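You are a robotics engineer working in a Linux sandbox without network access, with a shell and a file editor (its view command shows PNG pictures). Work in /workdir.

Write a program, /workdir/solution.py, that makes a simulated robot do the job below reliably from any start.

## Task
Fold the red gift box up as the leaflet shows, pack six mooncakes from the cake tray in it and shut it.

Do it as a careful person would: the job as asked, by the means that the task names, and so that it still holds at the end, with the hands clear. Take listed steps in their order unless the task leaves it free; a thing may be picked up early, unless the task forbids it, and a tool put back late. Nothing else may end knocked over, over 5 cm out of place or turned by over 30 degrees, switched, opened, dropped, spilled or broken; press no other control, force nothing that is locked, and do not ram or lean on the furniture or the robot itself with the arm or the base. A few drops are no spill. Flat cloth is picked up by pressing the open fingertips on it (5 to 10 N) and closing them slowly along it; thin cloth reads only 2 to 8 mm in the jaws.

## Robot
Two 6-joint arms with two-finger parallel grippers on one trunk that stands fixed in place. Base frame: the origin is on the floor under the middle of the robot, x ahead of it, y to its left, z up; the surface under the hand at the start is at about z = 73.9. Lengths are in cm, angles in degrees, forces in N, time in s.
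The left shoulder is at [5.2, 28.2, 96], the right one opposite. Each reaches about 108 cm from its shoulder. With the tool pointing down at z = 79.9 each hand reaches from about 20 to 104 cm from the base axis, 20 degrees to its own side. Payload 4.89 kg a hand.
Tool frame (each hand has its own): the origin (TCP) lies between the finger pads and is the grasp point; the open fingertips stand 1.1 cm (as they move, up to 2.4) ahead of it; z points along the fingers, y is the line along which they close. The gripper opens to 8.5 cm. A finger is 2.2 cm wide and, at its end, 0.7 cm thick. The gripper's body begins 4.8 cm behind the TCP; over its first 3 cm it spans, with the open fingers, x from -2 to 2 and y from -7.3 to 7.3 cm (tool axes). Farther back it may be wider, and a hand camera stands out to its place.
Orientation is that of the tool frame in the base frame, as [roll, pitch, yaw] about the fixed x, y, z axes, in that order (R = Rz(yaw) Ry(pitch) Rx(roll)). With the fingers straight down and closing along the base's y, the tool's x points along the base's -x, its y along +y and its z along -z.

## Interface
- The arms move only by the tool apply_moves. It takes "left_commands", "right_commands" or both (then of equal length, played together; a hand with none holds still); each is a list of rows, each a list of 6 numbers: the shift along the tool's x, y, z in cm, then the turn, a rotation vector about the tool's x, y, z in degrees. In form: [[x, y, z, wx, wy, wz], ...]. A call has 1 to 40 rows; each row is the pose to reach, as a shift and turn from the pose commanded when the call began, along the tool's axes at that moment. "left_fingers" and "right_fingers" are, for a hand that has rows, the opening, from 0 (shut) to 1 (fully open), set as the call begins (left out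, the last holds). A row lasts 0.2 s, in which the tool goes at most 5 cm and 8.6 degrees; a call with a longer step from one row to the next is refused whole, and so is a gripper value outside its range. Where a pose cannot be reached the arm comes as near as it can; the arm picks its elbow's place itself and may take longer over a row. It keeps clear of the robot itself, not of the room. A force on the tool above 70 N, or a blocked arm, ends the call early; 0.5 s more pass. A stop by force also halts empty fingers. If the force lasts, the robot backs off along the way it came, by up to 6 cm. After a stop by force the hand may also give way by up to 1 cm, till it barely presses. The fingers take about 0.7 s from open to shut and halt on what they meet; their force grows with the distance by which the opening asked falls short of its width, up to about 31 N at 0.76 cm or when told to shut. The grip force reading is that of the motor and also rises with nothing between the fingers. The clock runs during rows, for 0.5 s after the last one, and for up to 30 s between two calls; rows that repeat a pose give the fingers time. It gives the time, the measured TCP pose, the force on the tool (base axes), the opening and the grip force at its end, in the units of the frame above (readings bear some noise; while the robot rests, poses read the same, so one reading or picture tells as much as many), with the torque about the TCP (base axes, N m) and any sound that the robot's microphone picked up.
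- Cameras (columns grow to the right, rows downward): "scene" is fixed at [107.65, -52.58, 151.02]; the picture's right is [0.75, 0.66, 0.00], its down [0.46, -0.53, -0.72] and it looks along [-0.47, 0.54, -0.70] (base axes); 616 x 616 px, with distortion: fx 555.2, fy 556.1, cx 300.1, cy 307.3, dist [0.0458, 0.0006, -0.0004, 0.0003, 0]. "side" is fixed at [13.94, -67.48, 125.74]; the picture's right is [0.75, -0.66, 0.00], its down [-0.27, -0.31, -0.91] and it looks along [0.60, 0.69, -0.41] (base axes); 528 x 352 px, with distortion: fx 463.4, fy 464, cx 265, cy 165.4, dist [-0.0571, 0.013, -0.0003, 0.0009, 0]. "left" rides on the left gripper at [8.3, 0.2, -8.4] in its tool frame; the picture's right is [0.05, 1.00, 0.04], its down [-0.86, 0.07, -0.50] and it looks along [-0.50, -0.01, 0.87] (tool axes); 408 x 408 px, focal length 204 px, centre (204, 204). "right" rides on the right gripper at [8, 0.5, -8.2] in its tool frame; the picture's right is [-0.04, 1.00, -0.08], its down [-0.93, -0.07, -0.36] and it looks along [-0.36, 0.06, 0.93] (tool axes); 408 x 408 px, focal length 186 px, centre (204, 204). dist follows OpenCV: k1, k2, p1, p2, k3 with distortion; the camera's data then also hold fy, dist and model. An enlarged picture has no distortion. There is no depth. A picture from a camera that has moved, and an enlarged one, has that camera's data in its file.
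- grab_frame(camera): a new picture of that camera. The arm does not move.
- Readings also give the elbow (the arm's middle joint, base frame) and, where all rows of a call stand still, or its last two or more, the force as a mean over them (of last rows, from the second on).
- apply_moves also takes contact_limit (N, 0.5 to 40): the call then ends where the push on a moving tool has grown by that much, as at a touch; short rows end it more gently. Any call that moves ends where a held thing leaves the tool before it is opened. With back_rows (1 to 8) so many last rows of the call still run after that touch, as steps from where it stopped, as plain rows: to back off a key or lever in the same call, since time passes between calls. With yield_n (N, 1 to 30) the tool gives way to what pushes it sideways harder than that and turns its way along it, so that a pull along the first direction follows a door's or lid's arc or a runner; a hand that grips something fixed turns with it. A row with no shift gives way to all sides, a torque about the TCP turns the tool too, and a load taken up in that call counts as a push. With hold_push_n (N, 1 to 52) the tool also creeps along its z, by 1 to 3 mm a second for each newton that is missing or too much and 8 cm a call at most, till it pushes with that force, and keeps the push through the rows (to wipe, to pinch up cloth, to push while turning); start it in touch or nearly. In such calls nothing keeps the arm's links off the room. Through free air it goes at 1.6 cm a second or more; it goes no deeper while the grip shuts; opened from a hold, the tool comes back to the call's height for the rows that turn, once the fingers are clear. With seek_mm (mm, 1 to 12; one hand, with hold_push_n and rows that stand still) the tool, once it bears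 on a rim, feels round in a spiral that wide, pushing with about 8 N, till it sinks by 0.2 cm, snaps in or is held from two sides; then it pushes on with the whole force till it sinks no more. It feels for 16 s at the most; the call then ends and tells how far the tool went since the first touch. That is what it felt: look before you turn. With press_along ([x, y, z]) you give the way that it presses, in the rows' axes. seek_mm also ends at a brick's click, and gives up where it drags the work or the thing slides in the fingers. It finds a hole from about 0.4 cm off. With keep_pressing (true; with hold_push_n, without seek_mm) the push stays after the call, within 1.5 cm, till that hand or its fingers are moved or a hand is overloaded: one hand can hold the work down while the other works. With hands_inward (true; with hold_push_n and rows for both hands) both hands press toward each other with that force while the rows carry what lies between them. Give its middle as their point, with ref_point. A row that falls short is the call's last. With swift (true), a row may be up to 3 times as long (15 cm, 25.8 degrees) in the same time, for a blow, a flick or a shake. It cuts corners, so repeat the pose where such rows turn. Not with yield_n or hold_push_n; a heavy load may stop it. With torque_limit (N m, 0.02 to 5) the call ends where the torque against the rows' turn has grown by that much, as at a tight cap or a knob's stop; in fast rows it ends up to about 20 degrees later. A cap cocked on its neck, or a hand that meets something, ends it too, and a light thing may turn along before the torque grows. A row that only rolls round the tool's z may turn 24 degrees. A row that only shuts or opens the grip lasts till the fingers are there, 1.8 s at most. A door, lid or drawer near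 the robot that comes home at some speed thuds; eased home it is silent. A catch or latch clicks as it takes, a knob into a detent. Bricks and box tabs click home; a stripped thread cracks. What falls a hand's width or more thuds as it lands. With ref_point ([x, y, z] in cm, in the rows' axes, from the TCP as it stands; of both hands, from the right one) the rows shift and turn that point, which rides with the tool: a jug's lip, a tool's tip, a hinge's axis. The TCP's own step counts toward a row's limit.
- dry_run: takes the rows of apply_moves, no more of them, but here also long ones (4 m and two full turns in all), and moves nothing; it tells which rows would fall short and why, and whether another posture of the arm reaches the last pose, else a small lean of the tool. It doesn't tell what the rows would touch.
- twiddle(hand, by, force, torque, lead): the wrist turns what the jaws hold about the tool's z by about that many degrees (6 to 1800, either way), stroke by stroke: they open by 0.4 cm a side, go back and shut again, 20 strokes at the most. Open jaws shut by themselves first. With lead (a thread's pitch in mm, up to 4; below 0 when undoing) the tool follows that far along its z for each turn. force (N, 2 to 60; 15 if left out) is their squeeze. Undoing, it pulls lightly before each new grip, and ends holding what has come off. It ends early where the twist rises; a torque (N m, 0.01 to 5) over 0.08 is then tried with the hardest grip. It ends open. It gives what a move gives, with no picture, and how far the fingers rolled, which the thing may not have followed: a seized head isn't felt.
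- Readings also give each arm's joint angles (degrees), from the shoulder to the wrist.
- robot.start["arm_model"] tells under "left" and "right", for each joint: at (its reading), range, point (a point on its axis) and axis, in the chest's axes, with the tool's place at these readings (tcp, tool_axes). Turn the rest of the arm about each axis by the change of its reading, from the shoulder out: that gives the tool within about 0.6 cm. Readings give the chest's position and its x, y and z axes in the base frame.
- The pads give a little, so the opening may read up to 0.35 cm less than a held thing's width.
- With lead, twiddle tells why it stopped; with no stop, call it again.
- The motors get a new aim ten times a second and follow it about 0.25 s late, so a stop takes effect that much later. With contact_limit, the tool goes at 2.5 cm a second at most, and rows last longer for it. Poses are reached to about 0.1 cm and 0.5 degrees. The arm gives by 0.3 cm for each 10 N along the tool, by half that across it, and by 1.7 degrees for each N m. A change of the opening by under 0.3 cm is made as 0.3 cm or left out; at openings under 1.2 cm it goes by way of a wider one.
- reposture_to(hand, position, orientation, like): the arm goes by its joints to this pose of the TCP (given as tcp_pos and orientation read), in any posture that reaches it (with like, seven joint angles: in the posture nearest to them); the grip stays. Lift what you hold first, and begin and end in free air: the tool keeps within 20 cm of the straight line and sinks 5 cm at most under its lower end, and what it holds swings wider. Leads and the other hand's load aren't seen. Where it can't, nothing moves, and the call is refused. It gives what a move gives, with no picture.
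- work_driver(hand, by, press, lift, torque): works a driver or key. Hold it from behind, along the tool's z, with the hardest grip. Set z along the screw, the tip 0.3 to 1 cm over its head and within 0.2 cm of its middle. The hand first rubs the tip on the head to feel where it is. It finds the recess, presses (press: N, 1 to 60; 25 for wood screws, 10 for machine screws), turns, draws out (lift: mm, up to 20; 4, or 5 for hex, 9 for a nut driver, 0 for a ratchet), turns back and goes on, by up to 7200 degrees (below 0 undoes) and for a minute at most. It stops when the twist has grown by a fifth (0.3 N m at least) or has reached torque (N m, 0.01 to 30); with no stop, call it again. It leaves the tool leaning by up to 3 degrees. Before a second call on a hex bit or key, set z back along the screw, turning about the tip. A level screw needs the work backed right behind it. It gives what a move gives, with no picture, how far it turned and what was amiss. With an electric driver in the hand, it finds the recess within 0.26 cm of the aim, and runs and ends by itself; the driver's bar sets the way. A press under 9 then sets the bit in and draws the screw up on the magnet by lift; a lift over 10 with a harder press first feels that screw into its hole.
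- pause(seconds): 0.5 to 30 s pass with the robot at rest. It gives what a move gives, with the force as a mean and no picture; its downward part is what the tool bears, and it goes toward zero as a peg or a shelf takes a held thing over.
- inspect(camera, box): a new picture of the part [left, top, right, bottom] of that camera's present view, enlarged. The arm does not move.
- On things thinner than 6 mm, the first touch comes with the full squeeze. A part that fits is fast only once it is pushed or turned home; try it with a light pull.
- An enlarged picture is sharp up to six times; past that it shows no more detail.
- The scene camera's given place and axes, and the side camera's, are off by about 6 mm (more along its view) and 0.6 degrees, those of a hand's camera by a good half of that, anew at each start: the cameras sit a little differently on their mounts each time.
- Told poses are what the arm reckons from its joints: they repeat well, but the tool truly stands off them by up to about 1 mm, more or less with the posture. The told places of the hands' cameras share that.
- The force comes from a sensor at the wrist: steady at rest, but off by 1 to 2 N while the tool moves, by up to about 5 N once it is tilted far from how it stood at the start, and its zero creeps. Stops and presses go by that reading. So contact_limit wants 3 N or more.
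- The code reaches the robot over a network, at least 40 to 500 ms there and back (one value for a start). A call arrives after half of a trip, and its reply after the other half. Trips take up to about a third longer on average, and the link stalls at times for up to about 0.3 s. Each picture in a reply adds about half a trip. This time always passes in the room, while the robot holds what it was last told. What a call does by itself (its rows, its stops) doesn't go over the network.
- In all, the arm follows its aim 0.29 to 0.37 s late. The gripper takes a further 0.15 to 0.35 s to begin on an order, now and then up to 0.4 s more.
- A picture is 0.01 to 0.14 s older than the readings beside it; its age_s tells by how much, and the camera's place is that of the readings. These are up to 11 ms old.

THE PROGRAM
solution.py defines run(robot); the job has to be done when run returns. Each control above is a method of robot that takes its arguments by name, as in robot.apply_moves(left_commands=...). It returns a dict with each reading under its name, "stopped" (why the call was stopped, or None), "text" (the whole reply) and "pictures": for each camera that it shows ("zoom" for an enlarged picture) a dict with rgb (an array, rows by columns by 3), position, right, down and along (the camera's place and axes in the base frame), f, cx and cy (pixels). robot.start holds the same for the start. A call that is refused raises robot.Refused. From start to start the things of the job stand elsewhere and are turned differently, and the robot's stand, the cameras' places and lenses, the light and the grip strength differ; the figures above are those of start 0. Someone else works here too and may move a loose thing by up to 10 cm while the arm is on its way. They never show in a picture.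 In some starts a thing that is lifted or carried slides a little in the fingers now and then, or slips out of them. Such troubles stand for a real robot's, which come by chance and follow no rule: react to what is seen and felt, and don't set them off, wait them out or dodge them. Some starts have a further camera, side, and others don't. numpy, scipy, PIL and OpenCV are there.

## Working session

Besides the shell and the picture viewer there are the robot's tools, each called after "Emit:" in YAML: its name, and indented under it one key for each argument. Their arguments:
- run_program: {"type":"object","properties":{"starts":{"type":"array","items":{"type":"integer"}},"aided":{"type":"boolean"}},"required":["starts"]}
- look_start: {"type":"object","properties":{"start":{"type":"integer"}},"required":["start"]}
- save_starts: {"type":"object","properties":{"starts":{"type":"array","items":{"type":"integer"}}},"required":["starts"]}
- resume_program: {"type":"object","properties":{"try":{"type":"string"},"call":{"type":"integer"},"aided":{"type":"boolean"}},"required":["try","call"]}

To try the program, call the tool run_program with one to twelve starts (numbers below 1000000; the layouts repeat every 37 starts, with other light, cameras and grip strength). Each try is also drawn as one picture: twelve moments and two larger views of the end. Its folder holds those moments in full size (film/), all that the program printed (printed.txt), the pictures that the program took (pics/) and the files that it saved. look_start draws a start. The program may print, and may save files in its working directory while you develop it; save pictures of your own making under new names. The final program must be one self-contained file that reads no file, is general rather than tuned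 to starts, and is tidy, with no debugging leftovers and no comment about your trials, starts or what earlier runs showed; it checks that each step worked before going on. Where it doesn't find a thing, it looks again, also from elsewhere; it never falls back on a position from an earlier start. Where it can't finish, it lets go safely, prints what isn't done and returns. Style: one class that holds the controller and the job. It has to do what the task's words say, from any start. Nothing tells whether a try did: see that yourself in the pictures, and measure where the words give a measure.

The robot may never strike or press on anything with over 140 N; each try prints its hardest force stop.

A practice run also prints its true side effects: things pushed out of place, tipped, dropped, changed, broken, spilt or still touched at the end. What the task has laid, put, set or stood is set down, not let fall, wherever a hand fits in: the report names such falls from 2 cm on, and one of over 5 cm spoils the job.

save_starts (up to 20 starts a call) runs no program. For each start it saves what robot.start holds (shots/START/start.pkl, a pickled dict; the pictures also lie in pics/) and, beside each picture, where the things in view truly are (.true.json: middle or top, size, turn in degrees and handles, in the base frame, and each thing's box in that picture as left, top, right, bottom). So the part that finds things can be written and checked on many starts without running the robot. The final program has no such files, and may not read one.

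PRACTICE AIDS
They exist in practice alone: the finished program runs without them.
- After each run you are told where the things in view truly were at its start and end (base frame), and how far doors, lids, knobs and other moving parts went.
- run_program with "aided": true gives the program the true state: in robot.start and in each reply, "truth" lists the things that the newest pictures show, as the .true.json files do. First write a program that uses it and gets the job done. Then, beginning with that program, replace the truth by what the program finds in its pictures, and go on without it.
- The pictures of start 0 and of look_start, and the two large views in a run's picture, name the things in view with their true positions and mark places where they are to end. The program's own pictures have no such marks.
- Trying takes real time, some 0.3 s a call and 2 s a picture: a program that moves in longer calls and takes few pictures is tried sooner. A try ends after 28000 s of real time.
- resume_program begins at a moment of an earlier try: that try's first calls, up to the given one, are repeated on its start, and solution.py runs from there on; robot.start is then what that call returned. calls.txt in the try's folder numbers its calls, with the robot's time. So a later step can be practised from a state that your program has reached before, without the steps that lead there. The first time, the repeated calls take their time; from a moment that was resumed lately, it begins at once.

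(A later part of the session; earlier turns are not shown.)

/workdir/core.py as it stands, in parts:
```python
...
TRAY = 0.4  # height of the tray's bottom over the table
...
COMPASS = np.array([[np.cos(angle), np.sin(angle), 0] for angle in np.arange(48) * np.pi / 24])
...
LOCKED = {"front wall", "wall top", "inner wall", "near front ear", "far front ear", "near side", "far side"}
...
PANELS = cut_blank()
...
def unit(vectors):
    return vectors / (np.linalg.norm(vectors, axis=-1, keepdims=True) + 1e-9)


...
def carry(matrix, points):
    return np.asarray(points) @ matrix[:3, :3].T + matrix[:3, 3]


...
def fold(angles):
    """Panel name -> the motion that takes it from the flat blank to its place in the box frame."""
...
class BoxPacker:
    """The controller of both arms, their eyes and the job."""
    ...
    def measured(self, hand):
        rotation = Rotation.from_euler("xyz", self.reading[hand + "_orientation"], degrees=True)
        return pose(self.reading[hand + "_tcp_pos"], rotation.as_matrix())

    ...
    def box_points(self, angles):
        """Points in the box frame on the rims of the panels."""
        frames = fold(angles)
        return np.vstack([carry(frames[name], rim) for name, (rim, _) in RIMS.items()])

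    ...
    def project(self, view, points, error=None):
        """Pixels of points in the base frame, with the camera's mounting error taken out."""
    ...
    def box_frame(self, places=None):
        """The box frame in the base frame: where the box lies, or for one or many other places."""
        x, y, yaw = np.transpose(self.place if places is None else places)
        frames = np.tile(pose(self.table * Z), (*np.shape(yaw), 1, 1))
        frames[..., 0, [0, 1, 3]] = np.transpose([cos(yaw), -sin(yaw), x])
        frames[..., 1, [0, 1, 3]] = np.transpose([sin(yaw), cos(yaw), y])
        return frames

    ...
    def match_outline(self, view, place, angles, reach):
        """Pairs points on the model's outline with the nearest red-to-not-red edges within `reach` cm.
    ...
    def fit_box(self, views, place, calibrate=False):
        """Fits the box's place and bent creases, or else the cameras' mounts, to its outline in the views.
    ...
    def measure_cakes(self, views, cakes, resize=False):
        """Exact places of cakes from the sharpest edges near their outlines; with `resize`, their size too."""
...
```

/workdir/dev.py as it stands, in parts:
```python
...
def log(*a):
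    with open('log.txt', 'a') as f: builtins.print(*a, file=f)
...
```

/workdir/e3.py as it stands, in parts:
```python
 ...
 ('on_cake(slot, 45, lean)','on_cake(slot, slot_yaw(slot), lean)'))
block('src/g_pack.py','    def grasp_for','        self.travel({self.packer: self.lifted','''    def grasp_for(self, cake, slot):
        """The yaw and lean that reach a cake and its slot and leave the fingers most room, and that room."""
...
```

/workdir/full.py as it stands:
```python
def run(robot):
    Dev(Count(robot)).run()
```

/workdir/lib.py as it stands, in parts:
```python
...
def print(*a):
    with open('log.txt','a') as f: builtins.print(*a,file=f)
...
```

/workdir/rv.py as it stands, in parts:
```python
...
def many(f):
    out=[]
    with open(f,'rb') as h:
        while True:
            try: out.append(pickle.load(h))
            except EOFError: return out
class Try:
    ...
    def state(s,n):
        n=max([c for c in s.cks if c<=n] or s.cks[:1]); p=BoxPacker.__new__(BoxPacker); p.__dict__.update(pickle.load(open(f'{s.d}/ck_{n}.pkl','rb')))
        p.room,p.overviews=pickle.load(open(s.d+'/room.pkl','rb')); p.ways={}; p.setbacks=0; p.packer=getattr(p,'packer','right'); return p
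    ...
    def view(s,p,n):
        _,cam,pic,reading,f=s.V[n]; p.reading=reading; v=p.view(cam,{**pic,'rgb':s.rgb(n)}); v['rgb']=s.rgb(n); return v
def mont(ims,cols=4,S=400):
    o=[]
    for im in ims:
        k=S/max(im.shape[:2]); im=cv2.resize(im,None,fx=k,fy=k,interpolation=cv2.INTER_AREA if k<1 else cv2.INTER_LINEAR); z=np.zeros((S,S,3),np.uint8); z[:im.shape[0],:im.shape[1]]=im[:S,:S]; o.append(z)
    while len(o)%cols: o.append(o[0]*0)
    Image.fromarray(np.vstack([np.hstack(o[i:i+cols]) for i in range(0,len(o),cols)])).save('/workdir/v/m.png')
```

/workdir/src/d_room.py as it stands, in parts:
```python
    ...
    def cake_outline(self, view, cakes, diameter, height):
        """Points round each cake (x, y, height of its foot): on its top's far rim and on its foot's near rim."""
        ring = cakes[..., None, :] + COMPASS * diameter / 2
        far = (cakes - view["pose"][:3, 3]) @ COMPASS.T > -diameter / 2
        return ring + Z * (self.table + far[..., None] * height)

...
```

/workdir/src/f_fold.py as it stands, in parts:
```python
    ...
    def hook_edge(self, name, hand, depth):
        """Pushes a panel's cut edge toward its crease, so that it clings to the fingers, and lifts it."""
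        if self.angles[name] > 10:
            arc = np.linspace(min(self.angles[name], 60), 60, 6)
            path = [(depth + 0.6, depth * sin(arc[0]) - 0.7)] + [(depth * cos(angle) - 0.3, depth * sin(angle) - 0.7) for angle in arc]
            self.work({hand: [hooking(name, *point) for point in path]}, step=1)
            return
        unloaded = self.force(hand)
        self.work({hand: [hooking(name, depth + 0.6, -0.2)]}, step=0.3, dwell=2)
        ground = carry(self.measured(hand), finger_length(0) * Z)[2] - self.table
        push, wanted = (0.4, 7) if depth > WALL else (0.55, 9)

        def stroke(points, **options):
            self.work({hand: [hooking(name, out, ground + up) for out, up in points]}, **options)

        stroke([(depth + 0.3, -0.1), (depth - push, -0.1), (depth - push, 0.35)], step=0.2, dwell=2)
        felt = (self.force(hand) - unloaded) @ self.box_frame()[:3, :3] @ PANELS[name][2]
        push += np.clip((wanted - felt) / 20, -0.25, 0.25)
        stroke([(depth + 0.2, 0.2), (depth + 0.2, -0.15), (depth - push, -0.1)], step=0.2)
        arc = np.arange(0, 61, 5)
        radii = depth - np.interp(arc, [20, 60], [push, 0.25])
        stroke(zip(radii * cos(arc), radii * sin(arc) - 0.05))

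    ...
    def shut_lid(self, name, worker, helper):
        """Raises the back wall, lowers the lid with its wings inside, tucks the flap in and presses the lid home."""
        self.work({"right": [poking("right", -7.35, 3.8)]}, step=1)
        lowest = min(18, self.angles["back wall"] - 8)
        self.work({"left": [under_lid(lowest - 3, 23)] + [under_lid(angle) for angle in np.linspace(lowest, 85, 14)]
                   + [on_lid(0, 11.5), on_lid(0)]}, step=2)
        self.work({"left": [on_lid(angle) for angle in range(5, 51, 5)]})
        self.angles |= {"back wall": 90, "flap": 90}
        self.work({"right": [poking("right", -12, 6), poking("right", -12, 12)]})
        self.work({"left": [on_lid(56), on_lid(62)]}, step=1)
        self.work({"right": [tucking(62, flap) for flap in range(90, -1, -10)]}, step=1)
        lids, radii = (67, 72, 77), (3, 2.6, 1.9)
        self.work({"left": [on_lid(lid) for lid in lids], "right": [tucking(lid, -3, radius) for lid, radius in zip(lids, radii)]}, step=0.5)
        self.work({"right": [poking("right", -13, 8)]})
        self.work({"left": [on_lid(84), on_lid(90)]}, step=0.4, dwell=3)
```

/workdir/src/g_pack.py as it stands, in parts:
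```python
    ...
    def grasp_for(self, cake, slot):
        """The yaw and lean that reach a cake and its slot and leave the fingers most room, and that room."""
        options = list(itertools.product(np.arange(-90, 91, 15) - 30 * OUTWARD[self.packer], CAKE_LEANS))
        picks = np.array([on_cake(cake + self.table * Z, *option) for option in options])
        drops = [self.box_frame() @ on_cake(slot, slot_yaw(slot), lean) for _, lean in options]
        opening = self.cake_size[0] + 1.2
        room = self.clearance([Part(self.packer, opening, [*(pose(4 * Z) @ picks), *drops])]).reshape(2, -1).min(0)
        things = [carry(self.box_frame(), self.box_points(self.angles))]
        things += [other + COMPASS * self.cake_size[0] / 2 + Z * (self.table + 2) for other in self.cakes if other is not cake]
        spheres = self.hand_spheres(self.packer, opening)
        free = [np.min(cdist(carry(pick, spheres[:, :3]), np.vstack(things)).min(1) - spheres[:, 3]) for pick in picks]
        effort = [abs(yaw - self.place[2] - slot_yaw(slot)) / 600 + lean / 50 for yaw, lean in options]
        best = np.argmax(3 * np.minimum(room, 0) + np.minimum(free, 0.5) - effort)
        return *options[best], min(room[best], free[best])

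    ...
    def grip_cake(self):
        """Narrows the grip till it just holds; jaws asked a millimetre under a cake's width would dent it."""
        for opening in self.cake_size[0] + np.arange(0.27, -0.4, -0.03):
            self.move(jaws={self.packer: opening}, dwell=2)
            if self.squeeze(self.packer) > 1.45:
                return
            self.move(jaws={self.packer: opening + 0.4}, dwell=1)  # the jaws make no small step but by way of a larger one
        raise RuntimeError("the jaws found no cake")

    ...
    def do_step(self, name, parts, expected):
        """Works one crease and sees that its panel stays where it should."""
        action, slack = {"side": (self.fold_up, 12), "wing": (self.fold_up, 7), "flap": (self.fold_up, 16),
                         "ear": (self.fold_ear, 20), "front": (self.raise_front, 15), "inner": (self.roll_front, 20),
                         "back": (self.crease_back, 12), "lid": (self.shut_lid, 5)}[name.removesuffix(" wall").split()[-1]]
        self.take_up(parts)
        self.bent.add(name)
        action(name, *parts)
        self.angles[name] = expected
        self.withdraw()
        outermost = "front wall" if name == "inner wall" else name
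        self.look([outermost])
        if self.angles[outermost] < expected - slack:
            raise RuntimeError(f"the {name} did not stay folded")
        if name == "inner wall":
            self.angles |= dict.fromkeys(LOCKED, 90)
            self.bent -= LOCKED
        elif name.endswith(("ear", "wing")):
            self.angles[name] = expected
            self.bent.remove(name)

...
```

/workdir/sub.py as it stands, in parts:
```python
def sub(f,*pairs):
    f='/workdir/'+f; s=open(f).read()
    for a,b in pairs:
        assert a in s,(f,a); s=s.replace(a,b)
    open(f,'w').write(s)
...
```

```bash
cd /workdir && sed -n '/call 245/,/call 646/p' runs/051_start42/log.txt | grep -v "spot" | cut -c1-210; awk '$2>=250 && $2<=303' runs/051_start42/moves.txt | grep grip_cake | sed -E 's/.*l\[.*(w[0-9./]+) r\[.*(w[0-9./]+)/\1 \2/' | awk 'NR%2' | tr '\n' ';'
```

```text
== choose call 245 t 500.2
   lid [('l', [-90.0, -0.0, 35.0]), ('r', [90.0, -0.0, -35.0])] [0.51]
   cakes [[0.11, 0.07], [-0.06, 0.06], [0.05, -0.01], [0.28, 0.04], [0.19, -0.0], [0.18, -0.03]] [4.72 2.06] [4.7, 4.7, 2.6]
   cakes [[0.21, -0.09]] [4.72 2.06] [4.7, 4.7, 2.6]
   cakes [[0.19, -0.17]] [4.72 2.06] [4.7, 4.7, 2.6]
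   STOP 296 stopped in row 3 (right hand): the held thing left the tool; the commanded pose is now the measured one
   TROUBLE 302 RuntimeError: the jaws found no cake
   look 307 [77.42 12.5  16.23] err [-0.08 -0.2   0.23] 65/68 9/16 204/234 bw=29 f=51/48
== choose call 307 t 612.9
   lid [('l', [-90.0, -0.0, 35.0]), ('r', [90.0, -0.0, -35.0])] [0.21]
   cakes [[0.12, 0.13], [-0.07, 0.07], [0.16, 0.02], [0.01, -0.0], [0.22, 0.05], [0.16, 0.03]] [4.67 2.05] [4.7, 4.7, 2.6]
   cakes [[0.16, -0.13]] [4.67 2.05] [4.7, 4.7, 2.6]
   cakes [[0.06, -0.21]] [4.67 2.05] [4.7, 4.7, 2.6]
   TROUBLE 363 RuntimeError: the jaws found no cake
   look 368 [77.42 12.51 16.2 ] err [-0.08 -0.19  0.2 ] 58/64 14/19 195/231 bw=29 f=53/48
chart 73.5 [ 0.99  0.1  66.81] [86.87 -5.69] {'scene': array([ 0.28, -0.1 ,  0.07, -0.31, -0.5 , -0.08]), 'right': array([-0.08, -0.15, -0.03,  0.1 ,  0.12,  0.09]), 'left': array([ 0.35,  0.17, -0.37,  0.07, -
== choose call 380 t 743.0
   slide [77.42 12.51 16.2 ] -> [75.92 14.51  6.2 ] left 2.8 False
   look 384 [77.74 12.62 17.02] err [ 0.24 -0.08  1.02] 91/127 72/94 150/239 bw=29/30 f=55
   look 393 [76.15 14.69  6.93] err [ 0.25 -0.11  0.93] 118/146 79/100 144/228 bw=29/29 f=58
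   lid [('l', [-90.0, -0.0, 35.0]), ('r', [90.0, -0.0, -35.0])] [0.32]
   cakes [[0.13, 0.14], [-0.06, 0.05], [0.25, 0.01], [0.04, 0.01], [0.21, 0.05], [0.2, 0.01]] [4.74 1.95] [4.7, 4.7, 2.6]
   cakes [[0.23, -0.16]] [4.74 1.95] [4.7, 4.7, 2.6]
   cakes [[0.18, -0.26]] [4.74 1.95] [4.7, 4.7, 2.6]
   TROUBLE 449 RuntimeError: the jaws found no cake
   look 454 [75.9  14.57  6.3 ] err [ 0.   -0.23  0.3 ] 59/65 6/8 191/235 bw=28 f=61/48
== choose call 454 t 875.1
   lid [('l', [-90.0, -0.0, 35.0]), ('r', [90.0, -0.0, -35.0])] [0.05]
   cakes [[0.13, 0.15], [0.29, 0.01], [-0.05, 0.04], [0.04, 0.01], [0.24, 0.09], [0.19, 0.02]] [4.7 2. ] [4.7, 4.7, 2.6]
   cakes [[0.21, -0.15]] [4.7 2. ] [4.7, 4.7, 2.6]
   cakes [[0.22, -0.22]] [4.7 2. ] [4.7, 4.7, 2.6]
   STOP 464 stopped in row 2 (right hand): the force on the tool changed by as much as was asked; the commanded pose now lies on the row's lin
   TROUBLE 464 RuntimeError: the fingers met something beside a cake
   look 469 [75.91 14.58  6.32] err [ 0.01 -0.22  0.32] 53/57 7/9 203/250 bw=28 f=64/48
chart 73.5 [ 0.99  0.1  66.77] [86.86 -5.72] {'scene': array([ 0.28, -0.1 ,  0.07, -0.31, -0.5 , -0.08]), 'right': array([-0.08, -0.15, -0.03,  0.1 ,  0.12,  0.09]), 'left': array([ 0.35,  0.17, -0.37,  0.07, -
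== choose call 481 t 920.7
   lid [('l', [-90.0, -0.0, 35.0]), ('r', [90.0, -0.0, -35.0])] [-0.21]
   cakes [[0.1, 0.14], [0.28, 0.01], [-0.07, 0.07], [0.02, 0.01], [0.19, 0.08], [0.14, 0.0]] [4.71 1.97] [4.7, 4.7, 2.6]
   cakes [[0.2, -0.1]] [4.71 1.97] [4.7, 4.7, 2.6]
   cakes [[0.28, -0.1]] [4.71 1.97] [4.7, 4.7, 2.6]
   grip right 4.44 2.0 lean 12
   STOP 535 stopped in row 10 (right hand): the force on the tool changed by as much as was asked; the commanded pose now lies on the row's li
   look 540 [75.96 14.58  6.48] err [ 0.06 -0.22  0.48] 53/58 49/53 159/208 bw=28/29 f=65
== choose call 540 t 1032.9
   lid [('l', [-90.0, -0.0, 35.0]), ('r', [90.0, -0.0, -35.0])] [-0.25]
   cakes [[0.02, -0.14]] [4.71 1.97] [4.7, 4.7, 2.6]
   cakes [[0.14, -0.23]] [4.71 1.97] [4.7, 4.7, 2.6]
   grip right 4.64 1.9 lean 20
   look 580 [75.88 14.55  6.33] err [-0.02 -0.25  0.33] 56/59 72/79 149/198 bw=28/29 f=68
== choose call 580 t 1110.0
   slide [75.88 14.55  6.33] -> [77.38 14.55 -3.67] left 2.8 False
   LOOK FAILED 584 [75.88 14.55  6.33] err [-0.02 -0.25  0.33] 57/116 73/115 143/233 bw=28/29 f=68
   LOOK FAILED 584 [75.88 14.55  6.33] err [-0.02 -0.25  0.33] 57/116 73/115 143/233 bw=28/29 f=68
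   look 588 [75.93 14.59  6.28] err [ 0.03 -0.21  0.28] 188/209 106/150 197/251 bw=28/29 f=48/48
   look 598 [77.58 14.57 -2.76] err [ 0.18 -0.13  0.24] 124/150 65/98 175/251 bw=28/29 f=47
   lid [('l', [-90.0, -0.0, 35.0]), ('r', [90.0, -0.0, -35.0])] [0.64]
   cakes [[0.31, 0.08]] [4.71 1.97] [4.7, 4.7, 2.6]
   cakes [[0.46, 0.14]] [4.71 1.97] [4.7, 4.7, 2.6]
   grip right 4.52 1.8 lean 12
   look 646 [77.38 14.54 -3.43] err [-0.02 -0.16 -0.43] 57/57 71/99 193/208 bw=28/29 f=49
== choose call 646 t 1234.2
w5.0/0.1 w5.04/0.1;w5.0/0.1 w4.92/0.1;w5.0/0.0 w4.92/0.1;w5.0/0.2 w4.92/0.1;w5.0/0.0 w4.92/0.1;w5.0/0.0 w4.84/0.0;w5.0/0.0 w4.84/0.1;w5.0/0.0 w4.84/0.0;w5.0/0.2 w4.72/0.0;w5.0/0.2 w4.72/0.1;w5.0/0.2 w4.72/0.0;w5.0/0.0 w4.64/0.0;w5.0/0.0 w4.64/0.1;w5.0/0.0 w4.64/0.0;w5.0/0.0 w4.64/0.1;w5.0/0.1 w4.56/0.5;w5.0/0.1 w4.56/0.1;w5.0/0.1 w4.56/0.0;w5.0/0.1 w4.48/1.2;w5.0/0.0 w4.52/1.1;w5.0/0.0 w4.4/0.0;w5.0/0.0 w4.4/0.0;w5.0/0.0 w4.4/0.0;
```

```bash
cd /workdir && for d in runs/051*; do echo $d $(grep -m1 "   cakes" $d/log.txt | sed 's/.*\]\]//') $(grep "   grip" $d/log.txt | awk '{printf "%s%s:%s/%s ", substr($2,1,1),$6,$3,$4}'); grep -B1 "   grip" $d/log.txt | grep cakes | sed 's/.*\[\[//; s/\]\].*//' | tr '\n' ';'; echo; done; cat grips.py
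```

```text
runs/051_start39 [4.2 2.1] [4.5, 4.5, 2.5] r12:4.36/2.0 r20:4.4/2.0 r0:4.4/2.1 r0:4.36/1.5 r0:4.4/1.9 r0:4.28/1.7
0.13, 0.07;0.19, -0.12;0.04, 0.1;0.34, -0.18;0.16, 0.02;0.22, -0.26;
runs/051_start42 [4.72 2.06] [4.7, 4.7, 2.6] r12:4.44/2.0 r20:4.64/1.9 r12:4.52/1.8 r0:4.6/2.3 r0:4.64/1.6 r0:4.6/2.4
0.28, -0.1;0.14, -0.23;0.46, 0.14;-0.04, -0.32;0.29, 0.16;-0.03, -0.19;
runs/051_start45 [4.63 2.13] [4.9, 4.9, 2.5] l0:4.64/1.8 l0:4.72/1.7 l0:4.68/1.7 r0:4.84/1.8 r0:4.72/1.5 r0:4.76/1.7
0.04, -0.05;0.16, -0.07;0.08, 0.11;0.29, -0.01;0.12, 0.21;0.24, 0.12;
runs/051_start58 [4.65 2.62] [4.9, 4.9, 2.8] r12:4.84/1.6 r20:4.65/2.0 r0:4.77/1.9 r0:4.65/1.8 r0:4.8/1.5 r0:4.8/1.8
0.07, 0.11;0.27, -0.08;0.2, 0.08;0.16, -0.08;0.14, 0.18;0.27, -0.1;
runs/051_start59 [4.33 2.67] [4.7, 4.7, 2.8] r12:4.52/2.4 r0:4.6/2.3 r0:4.45/2.7 r0:4.6/1.5 r0:4.52/1.5 r0:4.6/1.8
0.03, 0.17;0.1, -0.04;0.02, 0.12;0.04, -0.02;0.03, 0.18;0.06, -0.03;
runs/051_start61 [4.13 2.44] [4.4, 4.4, 2.6] l12:4.29/1.9 l0:3.99/2.8 l0:4.29/1.8 l0:4.19/1.6 l0:4.29/2.0 l0:4.29/2.2
0.13, 0.06;0.15, 0.15;0.08, -0.05;0.06, 0.11;0.03, -0.1;
runs/051_start63 [4.37 2.1 ] [4.6, 4.6, 2.5] r0:4.49/2.0 r0:4.32/2.0 r0:4.39/1.5 r0:4.45/1.5 r0:4.39/1.6 r0:4.49/2.0
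0.16, 0.18;0.32, -0.09;0.06, 0.26;0.28, -0.05;0.15, 0.24;0.2, -0.06;
runs/051_start64 [4.12 2.15] [4.4, 4.4, 2.5] l20:4.16/1.6 l12:4.28/2.0 l12:4.25/1.5 l0:4.28/1.6 l0:4.25/1.7 l0:4.25/1.5 l0:4.19/1.7
-0.03, -0.08;0.0, -0.04;0.07, 0.06;0.01, -0.05;0.2, -0.09;0.09, 0.07;0.02, -0.02;
runs/051_start66 [4.42 2.35] [4.6, 4.6, 2.6] l0:4.35/1.6 l0:4.44/2.0 l0:4.53/1.7 l0:4.53/2.3 l20:4.41/2.0 l12:4.47/1.6
0.13, 0.15;0.12, -0.0;0.16, 0.18;0.12, 0.1;0.14, -0.04;0.12, -0.03;
runs/051_start68 [4.23 2.3 ] [4.4, 4.4, 2.6] r12:4.32/1.7 r0:4.12/2.0 r0:4.29/1.6 r0:4.21/2.1 r0:4.21/1.9 r0:4.23/1.6
0.18, 0.24;0.12, 0.1;0.18, -0.14;0.08, 0.1;0.14, -0.12;
import re,glob,sys
for d in sorted(glob.glob('runs/'+sys.argv[1]+'*')):
    try: L=open(d+'/log.txt').read(); M=open(d+'/moves.txt').read().split('\n')
    except: continue
    sz=re.findall(r'size \[([\d. ]+)\]',L) or re.findall(r'cakes .*\] \[([\d. ]+)\] \[',L)
    stops=set(map(int,re.findall(r'STOP (\d+)',L)))
    seq=[];cur=[];lay=[]
    for l in M+[' m 9999 x  w0/0']:
        m=re.match(r' m (\d+) (\w+) .* w([\d.]+)/([\d.-]+)$',l)
        if not m: continue
        s=f'{m[3]}/{m[4]}'+('!' if {int(m[1]),int(m[1])-1}&stops else '')
        if m[2]=='grip_cake': cur.append(s)
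        elif m[2]=='lay_cake': lay.append(s)
        elif cur:
            c=cur[::2]; seq.append(f'[{len(c)}] '+' '.join([x for x in c[:-2] if '!' in x]+c[-2:])+' > '+' '.join(lay[:1])); cur=[];lay=[]
    if seq: print(d[5:],sz[:1],' | '.join(seq))
```

```bash
cd /workdir && sed -n '/call 340/,/call 399/p' runs/051_start64/log.txt | grep -v "spot" | cut -c1-170; awk '$2>=350 && $2<=366' runs/051_start64/moves.txt | sed -E 's/ r\[.*//';  sed -n '/call 445/,/call 482/p' runs/051_start66/log.txt | grep -v "spot" | cut -c1-170; awk '$2>=462 && $2<=476' runs/051_start66/moves.txt | sed -E 's/ r\[.*//'
```

```text
== choose call 340 t 570.4
   lid [('l', [-90.0, -0.0, 35.0]), ('r', [90.0, -0.0, -35.0])] [0.28]
   cakes [[-0.0, 0.02]] [4.12 2.15] [4.4, 4.4, 2.5]
   cakes [[0.01, -0.05]] [4.12 2.15] [4.4, 4.4, 2.5]
   grip left 4.28 1.6 lean 0
   SLIP
   look 371 [73.59 18.5  20.27] err [-0.01 -0.2   0.27] 140/159 0/0 206/274 bw=29 f=50
   count: empty 3 astray [array([73.09, 16.5 ,  0.15])]
== choose call 371 t 622.9
   lid [('l', [-90.0, -0.0, 35.0]), ('r', [90.0, -0.0, -35.0])] [0.32]
   cakes [[0.12, -0.07]] [4.12 2.15] [4.4, 4.4, 2.5]
   cakes [[0.2, -0.09]] [4.12 2.15] [4.4, 4.4, 2.5]
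   grip left 4.25 1.7 lean 0
   look 399 [73.48 18.44 19.99] err [-0.12 -0.26 -0.01] 66/87 0/0 202/257 bw=29 f=50
== choose call 399 t 665.7
 m 350 grip_cake l[ 2.4 -16. 1.2] F[ 1. 0. -0.] w4.32/0.1
 m 351 grip_cake l[ 2.4 -16. 1.2] F[ 1. 0. -0.] w4.72/0.1
 m 352 grip_cake l[ 2.4 -16. 1.2] F[ 1. 0. -0.] w4.32/0.0
 m 353 grip_cake l[ 2.4 -16. 1.2] F[1. 0. 0.] w4.72/0.1
 m 354 grip_cake l[ 2.4 -16. 1.2] F[1. 0. 0.] w4.32/1.1
 m 355 grip_cake l[ 2.4 -16. 1.2] F[ 1. 0. -0.] w4.68/0.1
 m 356 grip_cake l[ 2.5 -16. 1.2] F[1. 0. 0.] w4.32/0.6
 m 357 grip_cake l[ 2.5 -16. 1.2] F[ 1. 0. -0.] w4.61/0.0
 m 358 grip_cake l[ 2.5 -16. 1.2] F[1. 1. 0.] w4.28/1.6
 m 359 lay_cake l[ 0. -2.6 7.4] F[ 1. 1. -0.] w4.19/0.1
 m 361 lay_cake l[ 0.1 -2.6 0.9] F[ 1. 0. -1.] w4.19/0.1
 m 362 lay_cake l[ 0.1 -2.6 0.9] F[ 1. 0. -0.] w5.11/0.1
 m 363 withdraw l[ 0.1 -2.6 8.7] F[ 1. 0. -1.] w5.11/0.0
 m 364 travel l[ 0.1 -0.1 17.7] F[ 0. 1. -0.] w8.51/0.1
 m 366 travel l[-0. 0. 17.6] F[ 0. 1. -1.] w8.51/0.1
== choose call 445 t 835.1
   lid [('l', [-90.0, -0.0, 35.0]), ('r', [90.0, -0.0, -35.0])] [1.02]
   cakes [[0.09, 0.05]] [4.42 2.35] [4.6, 4.6, 2.6]
   cakes [[0.12, -0.03]] [4.42 2.35] [4.6, 4.6, 2.6]
   grip left 4.47 1.6 lean 12
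   STOP 472 stopped in row 10 (left hand): the force on the tool changed by as much as was asked; the commanded pose now lies on the row's lin
   SLIP
   look 482 [66.78 30.52 28.97] err [ 0.08 -0.08 -0.03] 142/150 0/0 239/260 bw=28 f=65
   count: empty 0 astray []
== choose call 482 t 902.8
 m 462 grip_cake l[ 11.6 -31.3 1.2] F[-1. 1. 0.] w4.95/0.1
 m 463 grip_cake l[ 11.6 -31.3 1.2] F[-1. 1. 0.] w4.53/0.8
 m 464 grip_cake l[ 11.6 -31.3 1.2] F[-1. 1. 0.] w4.89/0.0
 m 465 grip_cake l[ 11.6 -31.3 1.2] F[-1. 1. 0.] w4.53/0.7
 m 466 grip_cake l[ 11.6 -31.3 1.2] F[-1. 1. 0.] w4.92/0.1
 m 467 grip_cake l[ 11.6 -31.3 1.2] F[-1. 1. 0.] w4.47/1.1
 m 468 grip_cake l[ 11.6 -31.3 1.2] F[-1. 1. 0.] w4.83/0.1
 m 469 grip_cake l[ 11.6 -31.3 1.2] F[-1. 1. 0.] w4.47/1.6
 m 470 lay_cake l[-5.3 -2.6 7.4] F[-1. 0. -1.] w4.47/1.0
 m 471 lay_cake l[-5.3 -2.5 2.5] F[-1. 1. -1.] w4.47/0.1
 m 472 lay_cake l[-5.3 -2.5 1. ] F[-1. 1. 1.] w4.47/0.2
 m 473 lay_cake l[-5.2 -2.5 1.1] F[-1. 1. 1.] w5.28/0.1
 m 474 withdraw l[-5.3 -2.5 8.7] F[-1. 1. 0.] w5.28/0.0
 m 475 travel l[-0.1 0. 17.6] F[-1. 1. -0.] w8.49/0.0
```

```bash
cd /workdir && ls runs/051_start42/pics | head -5; ls runs/051_start42/pics | wc -l; sed -n '/call 125/,/call 224/p' runs/051_start58/log.txt | head -5;  grep -E "slide|chart|front wall" runs/051_start58/log.txt | cut -c1-110; awk '$2>=144 && $2<=224' runs/051_start58/moves.txt | grep hook | sed 's/l\[.*r\[/r[/'; grep -E "LOOK FAILED" runs/051*/log.txt | cut -c1-170 | uniq
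```

```text
000_left.json
000_left.png
000_right.json
000_right.png
000_scene.json
402
chart 74.86 [ 1.   -0.08 60.51] [ 76.38 -19.01] {'scene': array([0.14, 0.33, 0.44, 0.02, 0.16, 0.45]), 'right'
   slide [ 77.8    7.03 -11.54] -> [ 73.3   15.03 -11.54] left 0 True
chart 74.86 [ 1.   -0.08 60.41] [ 76.11 -18.75] {'scene': array([0.14, 0.33, 0.44, 0.02, 0.16, 0.45]), 'right'
   front wall [('r', [90.0, -0.0, -0.0]), ('l', [0.0, -0.0, 15.0])] [0.43]
   TROUBLE 159 RuntimeError: the front wall did not stay folded
   front wall [('r', [90.0, -0.0, -0.0]), ('l', [0.0, -0.0, 15.0])] [0.17]
   TROUBLE 179 RuntimeError: the front wall did not stay folded
chart 74.86 [ 1.   -0.08 60.56] [ 76.27 -18.67] {'scene': array([0.14, 0.33, 0.44, 0.02, 0.16, 0.45]), 'right'
   slide [ 74.86  13.62 -10.79] -> [76.36 15.62 19.21] left 2.8 False
   front wall [('r', [90.0, -0.0, -0.0]), ('l', [0.0, -0.0, 15.0])] [0.98]
   slide [77.02 15.36 19.03] -> [75.52 15.36 19.03] left 2.8 False
 m 151 hook_edge r[ -0. -19.7 -0. ] F[-1. -1. 4.] w0.0/21.3
 m 152 hook_edge r[ -0. -18.7 0.3] F[-0. -2. -0.] w0.0/20.9
 m 153 hook_edge r[ 0. -18.9 -0. ] F[ -0. -11. 2.] w0.0/16.0
 m 154 hook_edge r[ -0. -13.6 9. ] F[-0. 0. -1.] w0.0/21.0
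 m 171 hook_edge r[ -0. -19.5 -0. ] F[-1. -0. 3.] w0.0/20.9
 m 172 hook_edge r[ 0. -18.9 0.1] F[ 1. -10. -3.] w0.0/15.9
 m 173 hook_edge r[ 0. -18.9 -0. ] F[-2. -5. 3.] w0.0/15.9
 m 174 hook_edge r[ -0. -13.4 9. ] F[-0. -0. 0.] w0.0/21.2
 m 216 hook_edge r[ -0.1 -19.6 -0. ] F[-0. -0. 3.] w0.0/21.6
 m 217 hook_edge r[ -0. -19. 0.3] F[-1. -9. -1.] w0.0/16.0
 m 218 hook_edge r[ -0. -19. -0.] F[-0. -6. 1.] w0.0/16.4
 m 219 hook_edge r[ -0. -13.5 9. ] F[-1. -1. 1.] w0.0/16.5
runs/051_start39/log.txt:   LOOK FAILED 289 [72.97 17.5   8.46] err [ 0.07 -0.1   0.46] 106/177 41/62 1/8 bw=29/28 f=50
runs/051_start39/log.txt:   LOOK FAILED 437 [73.07 17.35  8.38] err [ 0.17 -0.25  0.38] 105/192 128/222 1/12 bw=26 f=54/48
runs/051_start42/log.txt:   LOOK FAILED 584 [75.88 14.55  6.33] err [-0.02 -0.25  0.33] 57/116 73/115 143/233 bw=28/29 f=68
```

```bash
cd /workdir && python - <<'E'
import glob,re,numpy as np
for f in sorted(glob.glob('runs/05[01]*/moves.txt')):
    L=[l for l in open(f).read().split('\n') if 'hook_edge' in l or 'raise_front' in l]
    for i,l in enumerate(L):
        if 'raise_front' in l:
            out=[]
            for m in L[i-4:i]:
                H=re.findall(r'([lr])\[(.*?)\] F\[(.*?)\]',m); H=[(h,np.array(p.split(),float),np.array(F.split(),float)) for h,p,F in H]
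                w=min(H,key=lambda x:x[1][1]); out.append(f'{w[1][1]:.1f}/{-w[2][1]:.0f}')
            print(f[5:16],*out,end=' | ')
E
```

```text
050_start20 -19.6/-0 -19.0/9 -19.0/7 -13.6/2 | 050_start21 -19.6/0 -18.9/10 -18.9/7 -13.6/2 | 050_start22 -19.6/1 -19.0/9 -19.0/5 -13.6/2 | 050_start23 -19.5/0 -19.0/10 -19.0/7 -13.5/1 | 050_start24 -19.6/-1 -18.8/6 -18.8/6 -13.6/1 | 050_start25 -19.7/-0 -18.9/9 -18.9/6 -13.6/3 | 050_start26 -19.6/1 -18.6/0 -18.3/0 -13.6/0 | 050_start26 -19.6/1 -18.6/0 -18.3/1 -13.5/1 | 050_start26 -19.6/1 -18.6/1 -18.3/0 -13.5/0 | 050_start26 -19.5/-0 -19.0/10 -19.0/8 -13.5/2 | 050_start27 -19.6/-1 -18.9/7 -18.9/8 -13.5/1 | 050_start28 -19.5/-0 -18.9/7 -18.9/8 -13.4/1 | 050_start29 -19.7/0 -19.0/7 -18.9/6 -13.7/1 | 050_start30 -19.6/2 -19.0/11 -19.0/5 -13.6/2 | 050_start31 -19.6/1 -19.0/11 -19.0/8 -13.5/1 | 051_start39 -19.6/1 -18.9/9 -18.9/6 -13.5/3 | 051_start42 -19.6/-1 -18.9/8 -18.9/6 -13.5/2 | 051_start45 -19.6/0 -18.9/8 -18.9/7 -13.4/1 | 051_start58 -19.7/1 -18.7/2 -18.9/11 -13.6/-0 | 051_start58 -19.5/0 -18.9/10 -18.9/5 -13.4/0 | 051_start58 -19.6/0 -19.0/9 -19.0/6 -13.5/1 | 051_start59 -19.6/-0 -18.9/8 -18.9/8 -13.6/2 | 051_start61 -19.6/-0 -18.8/9 -18.8/6 -13.4/2 | 051_start63 -19.6/1 -18.9/8 -18.9/7 -13.6/2 | 051_start64 -19.5/1 -18.9/7 -18.8/9 -13.4/2 | 051_start66 -19.6/0 -18.9/9 -18.9/3 -13.5/2 | 051_start68 -19.6/-0 -19.0/8 -18.9/8 -13.5/2 | 
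```

```bash
cd /workdir && cat > t14.py <<'E'
from rv import *
TR={61:([84,10.7,77,.5,89.5,-4,79.3,-5.8,76.2,6,85.6,3.7],4.4,2.6),66:([74.7,11.2,83.5,14.4,79.8,7.8,79.2,19.7,91.9,9.1,86.7,5],4.6,2.6),
64:([87.3,6.6,93.2,6.8,88.1,-2.6,96.4,2,82.3,-1.9,81.1,4.3],4.4,2.5),63:([75,-5.9,80.5,-13.5,74.1,-12.3,71,-19.1,80.6,-6.7,78.1,-20.2],4.6,2.5),
68:([77.7,-18.8,70.6,-18.5,80,-11.8,84.7,-20.4,86.5,-13.5,72.6,-13.2],4.4,2.6),42:([80,-4.1,95.8,-7.9,89.4,-9.4,83,-9.5,94,-1.7,87.9,-2.3],4.7,2.6),
45:([74.1,3.1,70.8,-5.1,66.9,7.2,77.7,-5.4,73.2,11,67.9,.6],4.9,2.5),59:([69.5,-8.2,71.6,-.7,79.6,-14.9,78.5,-2.1,70.9,-14.8,77.7,-8.3],4.7,2.8),39:([86.5,0,90.5,-5.2,75,-10.5,84.8,-8.2,81.2,-4,80.7,-13.9],4.5,2.5)}
D=[]
for k,(c,d,h) in TR.items():
    T=Try(f'051_start{k}'); L=open(T.d+'/log.txt').read(); ns=[int(n) for n in re.findall(r'spot (\d+) \d+\n   cakes \[\[[^\]]*\]\]',L)]
    n0=int(re.findall(r'spot (\d+) \d+\n   cakes \[\[[^\]]*\], ',L)[0]); p=T.state(n0); C=np.c_[np.reshape(c,(-1,2)),[TRAY]*6]
    V=[T.view(p,n) for n in (n0-3,n0-1)]; W=[]
    for n in ns[:10]:
        v=T.view(p,n); tip=carry(p.measured(v['camera']),2.2*Z); j=np.linalg.norm(C[:,:2]-tip[:2],axis=1)
        if j.min()<.8: W.append((v,C[j.argmin()],tip[2]-p.table>6))
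    D.append((k,p,C,d,h,V,W))
for low in (0,.3,.6,.9):
    def outline(self,view,cakes,diameter,height):
        ring = cakes[..., None, :] + COMPASS * diameter / 2
        far = (cakes - view["pose"][:3, 3]) @ COMPASS.T > -diameter / 2
        return ring + Z * (self.table + np.where(far[..., None], height, low))
    BoxPacker.cake_outline=outline; E={0:[],1:[]}; S=[]
    for k,p,C,d,h,V,W in D:
        p.cake_size=np.array([4.6,2.6]); p.measure_cakes(V,C+[.1,.1,0],True); S.append(p.cake_size-[d,h])
        for v,c,hi in W:
            e=p.measure_cakes([v],[c+[.1,.1,0]])[0]-c; a=unit((c-v['pose'][:3,3])[:2]); E[int(hi)].append([e[:2]@a,e[1]*a[0]-e[0]*a[1]])
    print(low,'size',np.array(S)[:,0],np.mean(S,0),'low',np.mean(E[0],0),np.std(E[0],0),'hi',np.mean(E[1],0),np.std(E[1],0))
E
python t14.py
```

```text
0 size [-0.27 -0.36 -0.29 -0.23 -0.17  0.01 -0.27 -0.37 -0.3 ] [-0.25 -0.29] low [ 0.18 -0.05] [0.13 0.17] hi [ 0.12 -0.06] [0.09 0.18]
0.3 size [-0.2  -0.3  -0.25 -0.18 -0.14  0.05 -0.23 -0.33 -0.25] [-0.2  -0.27] low [ 0.08 -0.05] [0.13 0.17] hi [ 0.06 -0.05] [0.09 0.18]
0.6 size [-0.11 -0.25 -0.19 -0.13 -0.1   0.08 -0.19 -0.27 -0.2 ] [-0.15 -0.25] low [-0.01 -0.05] [0.14 0.17] hi [ 0.   -0.05] [0.09 0.18]
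0.9 size [-0.04 -0.17 -0.14 -0.09 -0.06  0.1  -0.14 -0.21 -0.15] [-0.1  -0.24] low [-0.08 -0.04] [0.14 0.16] hi [-0.04 -0.03] [0.12 0.12]
```

```bash
cd /workdir && sed -i 's/for low in (0,.3,.6,.9):/for low in (.6,):/; s/; E\[int(hi)\].append(\(.*\))$/; E[int(hi)].append(\1); np.abs(e).max()>.25 and print(k,v["n"] if "n" in v else v["camera"],c,hi,np.array(E[int(hi)][-1]))/' t14.py && python t14.py
```

```text
66 left [86.7  5.   0.4] False [ 0.26 -0.55]
64 left [96.4  2.   0.4] False [-0.36 -0.11]
42 right [94.  -1.7  0.4] True [ 0.05 -0.26]
42 right [94.  -1.7  0.4] False [-0.05 -0.38]
42 right [94.  -1.7  0.4] True [ 0.06 -0.6 ]
42 right [94.  -1.7  0.4] False [-0.13 -0.72]
42 right [94.  -1.7  0.4] True [ 0.04 -0.91]
0.6 size [-0.11 -0.25 -0.19 -0.13 -0.1   0.08 -0.19 -0.27 -0.2 ] [-0.15 -0.25] low [-0.01 -0.05] [0.14 0.17] hi [ 0.   -0.05] [0.09 0.18]
```

```bash
cd /workdir && cat > grips.py <<'E'
import re,glob,sys
for d in sorted(glob.glob('runs/'+sys.argv[1]+'*')):
    M=open(d+'/moves.txt').read().split('\n'); seq=[];cur=[];lay=[]
    for l in M+[' m 9999 x  w0/0 w0/0']:
        m=re.match(r' m (\d+) (\w+) .* w([\d.]+)/([\d.-]+) .*w([\d.]+)/([\d.-]+)$',l)
        if not m: continue
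        s=((m[3],m[4]),(m[5],m[6]))
        if m[2]=='grip_cake': cur.append(s)
        elif m[2]=='lay_cake': lay.append(s)
        elif cur:
            h=int(float(cur[-1][1][1])>float(cur[-1][0][1])); c=cur[::2]
            seq.append(' '.join(x[h][1] for x in c[-4:])+' > '+' '.join(x[h][1] for x in lay[:2])); cur=[];lay=[]
    if seq: print(d[14:],' | '.join(seq))
E
python grips.py 051
```

```text
39 0.0 1.1 0.3 2.0 > 1.7 1.1 | 1.3 0.5 1.3 2.0 > 1.6 2.3 | 1.3 0.6 1.4 2.1 > 2.7 2.5 | 0.0 0.5 0.1 1.5 > 1.4 1.0 | 0.1 0.6 0.6 1.9 > 1.1 1.6 | 0.0 0.6 0.2 1.7 > 0.8 1.2
42 1.1 0.0 0.0 0.0 >  | 0.1 0.0 0.0 0.1 >  | 0.0 0.0 0.0 0.8 >  | 0.1 1.2 1.3 2.0 > 1.8 1.6 | 0.1 0.4 0.2 1.9 > 1.4 1.7 | 0.1 1.2 0.8 1.8 > 2.0 1.6 | 0.7 1.4 1.1 2.3 > 1.8 2.4 | 0.3 0.1 0.1 1.6 > 1.7 1.2 | 0.3 1.4 0.5 2.4 > 2.1 1.8
45 0.8 0.5 1.1 1.8 > 2.2 1.7 | 0.5 1.4 1.4 1.7 > 2.1 1.7 | 0.7 0.7 0.8 1.7 > 1.8 1.6 | 0.8 1.0 1.1 1.8 > 1.5 1.3 | 0.1 1.1 0.6 1.5 > 1.2 1.0 | 0.7 0.4 1.2 1.7 > 1.4 1.6
58 0.3 0.7 0.3 1.6 > 0.7 1.4 | 0.4 0.9 1.1 2.0 > 1.8 1.3 | 0.3 1.0 1.4 1.9 > 2.3 2.3 | 0.6 1.0 1.0 1.8 > 2.0 2.2 | 1.0 0.7 1.0 1.5 > 1.6 1.7 | 1.0 0.1 1.3 1.8 > 1.6 1.0
59 1.2 0.7 1.0 2.4 > 1.9 2.1 | 0.1 0.5 1.1 2.3 > 1.1 1.7 | 1.0 1.2 1.4 2.7 > 2.0 1.8 | 0.4 1.2 0.5 1.5 > 1.5 1.0 | 0.0 0.7 0.3 1.5 > 1.5 1.7 | 0.0 1.0 0.9 1.8 > 2.0 1.7
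61 0.6 1.0 1.2 1.9 > 2.1 1.4 | 0.7 0.0 1.2 2.8 > 2.3 2.6 | 0.1 0.3 0.9 1.8 > 1.8 0.9 | 0.0 1.0 0.8 1.6 > 1.4 1.5 | 0.1 1.1 0.4 2.0 > 1.8 1.6 | 0.1 0.5 0.5 2.2 > 1.8 1.6
63 0.6 0.0 1.3 2.0 > 1.9 1.8 | 0.9 0.1 1.3 2.0 > 1.8 1.4 | 0.1 1.0 0.7 1.5 > 1.3 1.0 | 0.2 0.1 0.1 1.5 > 1.5 0.6 | 1.0 0.5 1.4 1.6 > 1.9 1.8 | 0.6 0.1 1.2 2.0 > 2.3 1.7
64 0.0 0.9 0.2 1.6 > 1.8 1.0 | 0.9 0.6 1.0 2.0 > 1.7 1.8 | 0.8 0.6 1.1 1.5 > 2.1 1.6 | 0.0 1.1 0.6 1.6 > 0.1 0.1 | 0.0 0.7 0.3 1.7 > 1.5 0.9 | 0.0 0.4 0.3 1.5 > 1.1 1.3 | 0.9 0.3 1.2 1.7 > 2.3 2.3
66 0.0 0.8 0.8 1.6 > 2.0 1.9 | 1.0 1.1 0.8 2.0 > 1.9 2.3 | 0.0 1.1 1.1 1.7 > 1.8 1.9 | 0.0 1.0 1.0 2.3 > 1.5 1.6 | 0.4 1.1 1.4 2.0 > 1.8 1.5 | 0.8 0.7 1.1 1.6 > 1.0 0.1
68 0.1 0.4 0.8 1.7 > 1.5 1.6 | 0.0 0.9 0.9 2.0 > 1.4 2.4 | 0.5 0.7 0.1 1.6 > 0.9 1.3 | 0.0 1.4 1.3 2.1 > 2.3 1.9 | 0.0 1.4 1.2 1.9 > 1.8 1.8 | 0.5 0.0 0.0 1.6 > 1.4 1.7
```

```bash
cd /workdir && cat > e4.py <<'E'
from sub import *
sub('src/d_room.py',("on its top's far rim and on its foot's near rim.","on its top's far rim and its rounded foot's near rim."),
 ('(self.table + far[..., None] * height)','(self.table + np.where(far[..., None], height, 0.6))'))
sub('src/g_pack.py',('self.cake_size[0] + 1.2','self.cake_size[0] + 1.1'),('np.arange(0.27, -0.4, -0.03)','np.arange(0.27, -0.9, -0.03)'),
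 ('''            self.bent -= LOCKED
''','''            self.bent -= LOCKED
        elif name == "back wall":
            self.bent.discard("flap")
'''))
sub('src/f_fold.py',('(wanted - felt) / 20','(wanted - felt) / 25'),
 ('''        self.angles |= {"back wall": 90, "flap": 90}
''','''        self.angles |= {"back wall": 90, "flap": 90}
        self.bent.add("flap")
'''))
E
python e4.py; ./build.sh full.py; python mock.py 8; grep -h -A2 "   back wall" runs/051*/log.txt | grep "bw=" | sed 's/.*bw=/bw=/' | tr '\n' ';'; cat > t15.py <<'E'
from rv import *
ims=[]
for run,n0,ns in(('051_start39',245,(287,288,289)),('051_start39',402,(435,436,437)),('051_start42',580,(582,583))):
    T=Try(run); p=T.state(n0)
    for n in ns:
        v=T.view(p,n); im=v['rgb'].copy(); im[v['open']<.5]//=2
        for q in p.project(v,carry(p.box_frame(),p.box_points(p.angles))):
            if np.all(np.abs(q)<2000): cv2.circle(im,tuple(np.round(q).astype(int)),1,(0,255,255),-1)
        ims.append(im)
        o,fl,e,nr,sc,k=p.match_outline(v,p.place,p.angles,1.)
        if len(o):
          F=fold(p.angles); N=list(PANELS); pts=np.array([carry(p.box_frame()@F[N[i]],f) for i,f in zip(o,fl)]); mis=np.sum((p.project(v,pts)-e)*nr,1)*sc
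          print(v['camera'],k,len(o),{N[i]:(int((o==i).sum()),round(float(np.median(mis[o==i])),2)) for i in set(o) if (o==i).sum()>5})
mont(ims,4,330)
E
python t15.py
```

```text
8 216 468 5 | bw=30 f=49/49;bw=29 f=48/48;bw=29 f=49/48;bw=29 f=50/48;bw=29 f=50/49;bw=30 f=47/48;bw=30 f=48/48;bw=29 f=49/49;bw=29 f=49/48;bw=29 f=49/49;left 198 22 {'wall top': (16, -1.03)}
right 48 3 {}
left 189 187 {'floor': (20, -0.01), 'front wall': (29, 0.3), 'wall top': (48, 0.19), 'inner wall': (6, -0.03), 'back wall': (8, -0.08), 'lid': (19, -0.23), 'near side': (27, 0.08), 'near wing': (18, -0.12), 'near front ear': (6, -0.09), 'far side': (6, 0.16)}
right 220 219 {'floor': (20, 0.49), 'front wall': (35, -0.05), 'wall top': (28, 0.04), 'back wall': (11, 0.12), 'lid': (17, 0.55), 'near side': (48, 0.49), 'near wing': (21, 0.59), 'near front ear': (7, 0.39), 'far side': (15, -0.01), 'far wing': (11, -0.15)}
scene 8 1 {}
left 132 111 {'floor': (15, 0.52), 'front wall': (19, -0.01), 'wall top': (14, 0.08), 'back wall': (8, 0.17), 'near side': (38, 0.46), 'near wing': (7, 0.07)}
right 107 106 {'floor': (36, 0.16), 'front wall': (35, 0.28), 'near side': (9, 0.46), 'far side': (16, -0.3), 'far front ear': (6, -0.25)}
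```

View /workdir/v/m.png

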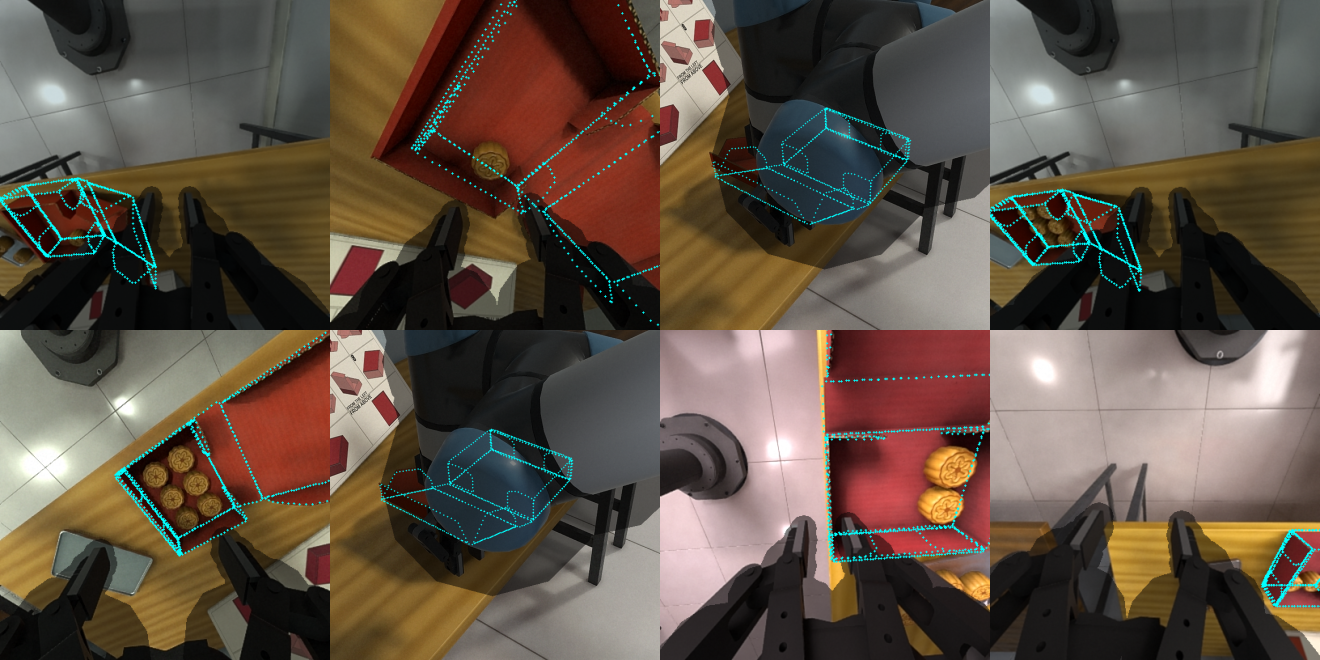

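```bash
cd /workdir && cat > t16.py <<'E'
from rv import *
import core
orig=BoxPacker.match_outline; R={}
def variant(d0,top):
    def mo(self,view,place,angles,reach):
        o,f,e,n,s,k=orig(self,view,place,angles,reach)
        d=np.linalg.norm(view['pose'][:3,3]-self.box_frame(place)[:3,3])
        return o,f,e,n,s/np.clip(d/d0,1,top),k
    return mo
for run in sys.argv[1:]:
    T=Try('051_start'+run)
    for ns,place,before,bent,creases,tr in many(T.d+'/looks.pkl')[::2]:
        if 'red gift box' not in tr or creases: continue
        p=T.state(ns[0]); V=[T.view(p,n) for n in ns]; b=tr['red gift box']; p.angles=before; p.bent=bent
        for key in ((25,1),(25,1.6),(20,2)):
            BoxPacker.match_outline=variant(*key); pl,an,_,c=p.fit_box(V,place); c=c.sum(0)
            R.setdefault(key,[]).append([*(pl[:2]-b['centre'][:2]),c[0]/c[1]])
for k,r in R.items():
    r=np.array(r); e=np.hypot(r[:,0],r[:,1]); print(k,len(r),'mean',r[:,:2].mean(0),'err',np.percentile(e,[50,90,100]),'agree',np.percentile(r[:,2],[0,5,20,50]))
E
(python t16.py 39 42 61 66 64 > /tmp/a.txt & python t16.py 63 58 68 45 59 > /tmp/b.txt; wait; cat /tmp/a.txt /tmp/b.txt)
```

```text
(25, 1) 99 mean [ 0.04 -0.05] err [0.12 0.24 0.38] agree [0.55 0.75 0.82 0.89]
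(25, 1.6) 99 mean [ 0.05 -0.06] err [0.12 0.26 0.55] agree [0.71 0.8  0.89 0.93]
(20, 2) 99 mean [ 0.05 -0.07] err [0.12 0.26 0.52] agree [0.78 0.84 0.91 0.95]
(25, 1) 89 mean [ 0.1  -0.05] err [0.12 0.22 0.46] agree [0.75 0.78 0.86 0.92]
(25, 1.6) 89 mean [ 0.1  -0.06] err [0.13 0.22 0.47] agree [0.8  0.86 0.91 0.94]
(20, 2) 89 mean [ 0.1  -0.06] err [0.13 0.22 0.53] agree [0.81 0.89 0.93 0.96]
```

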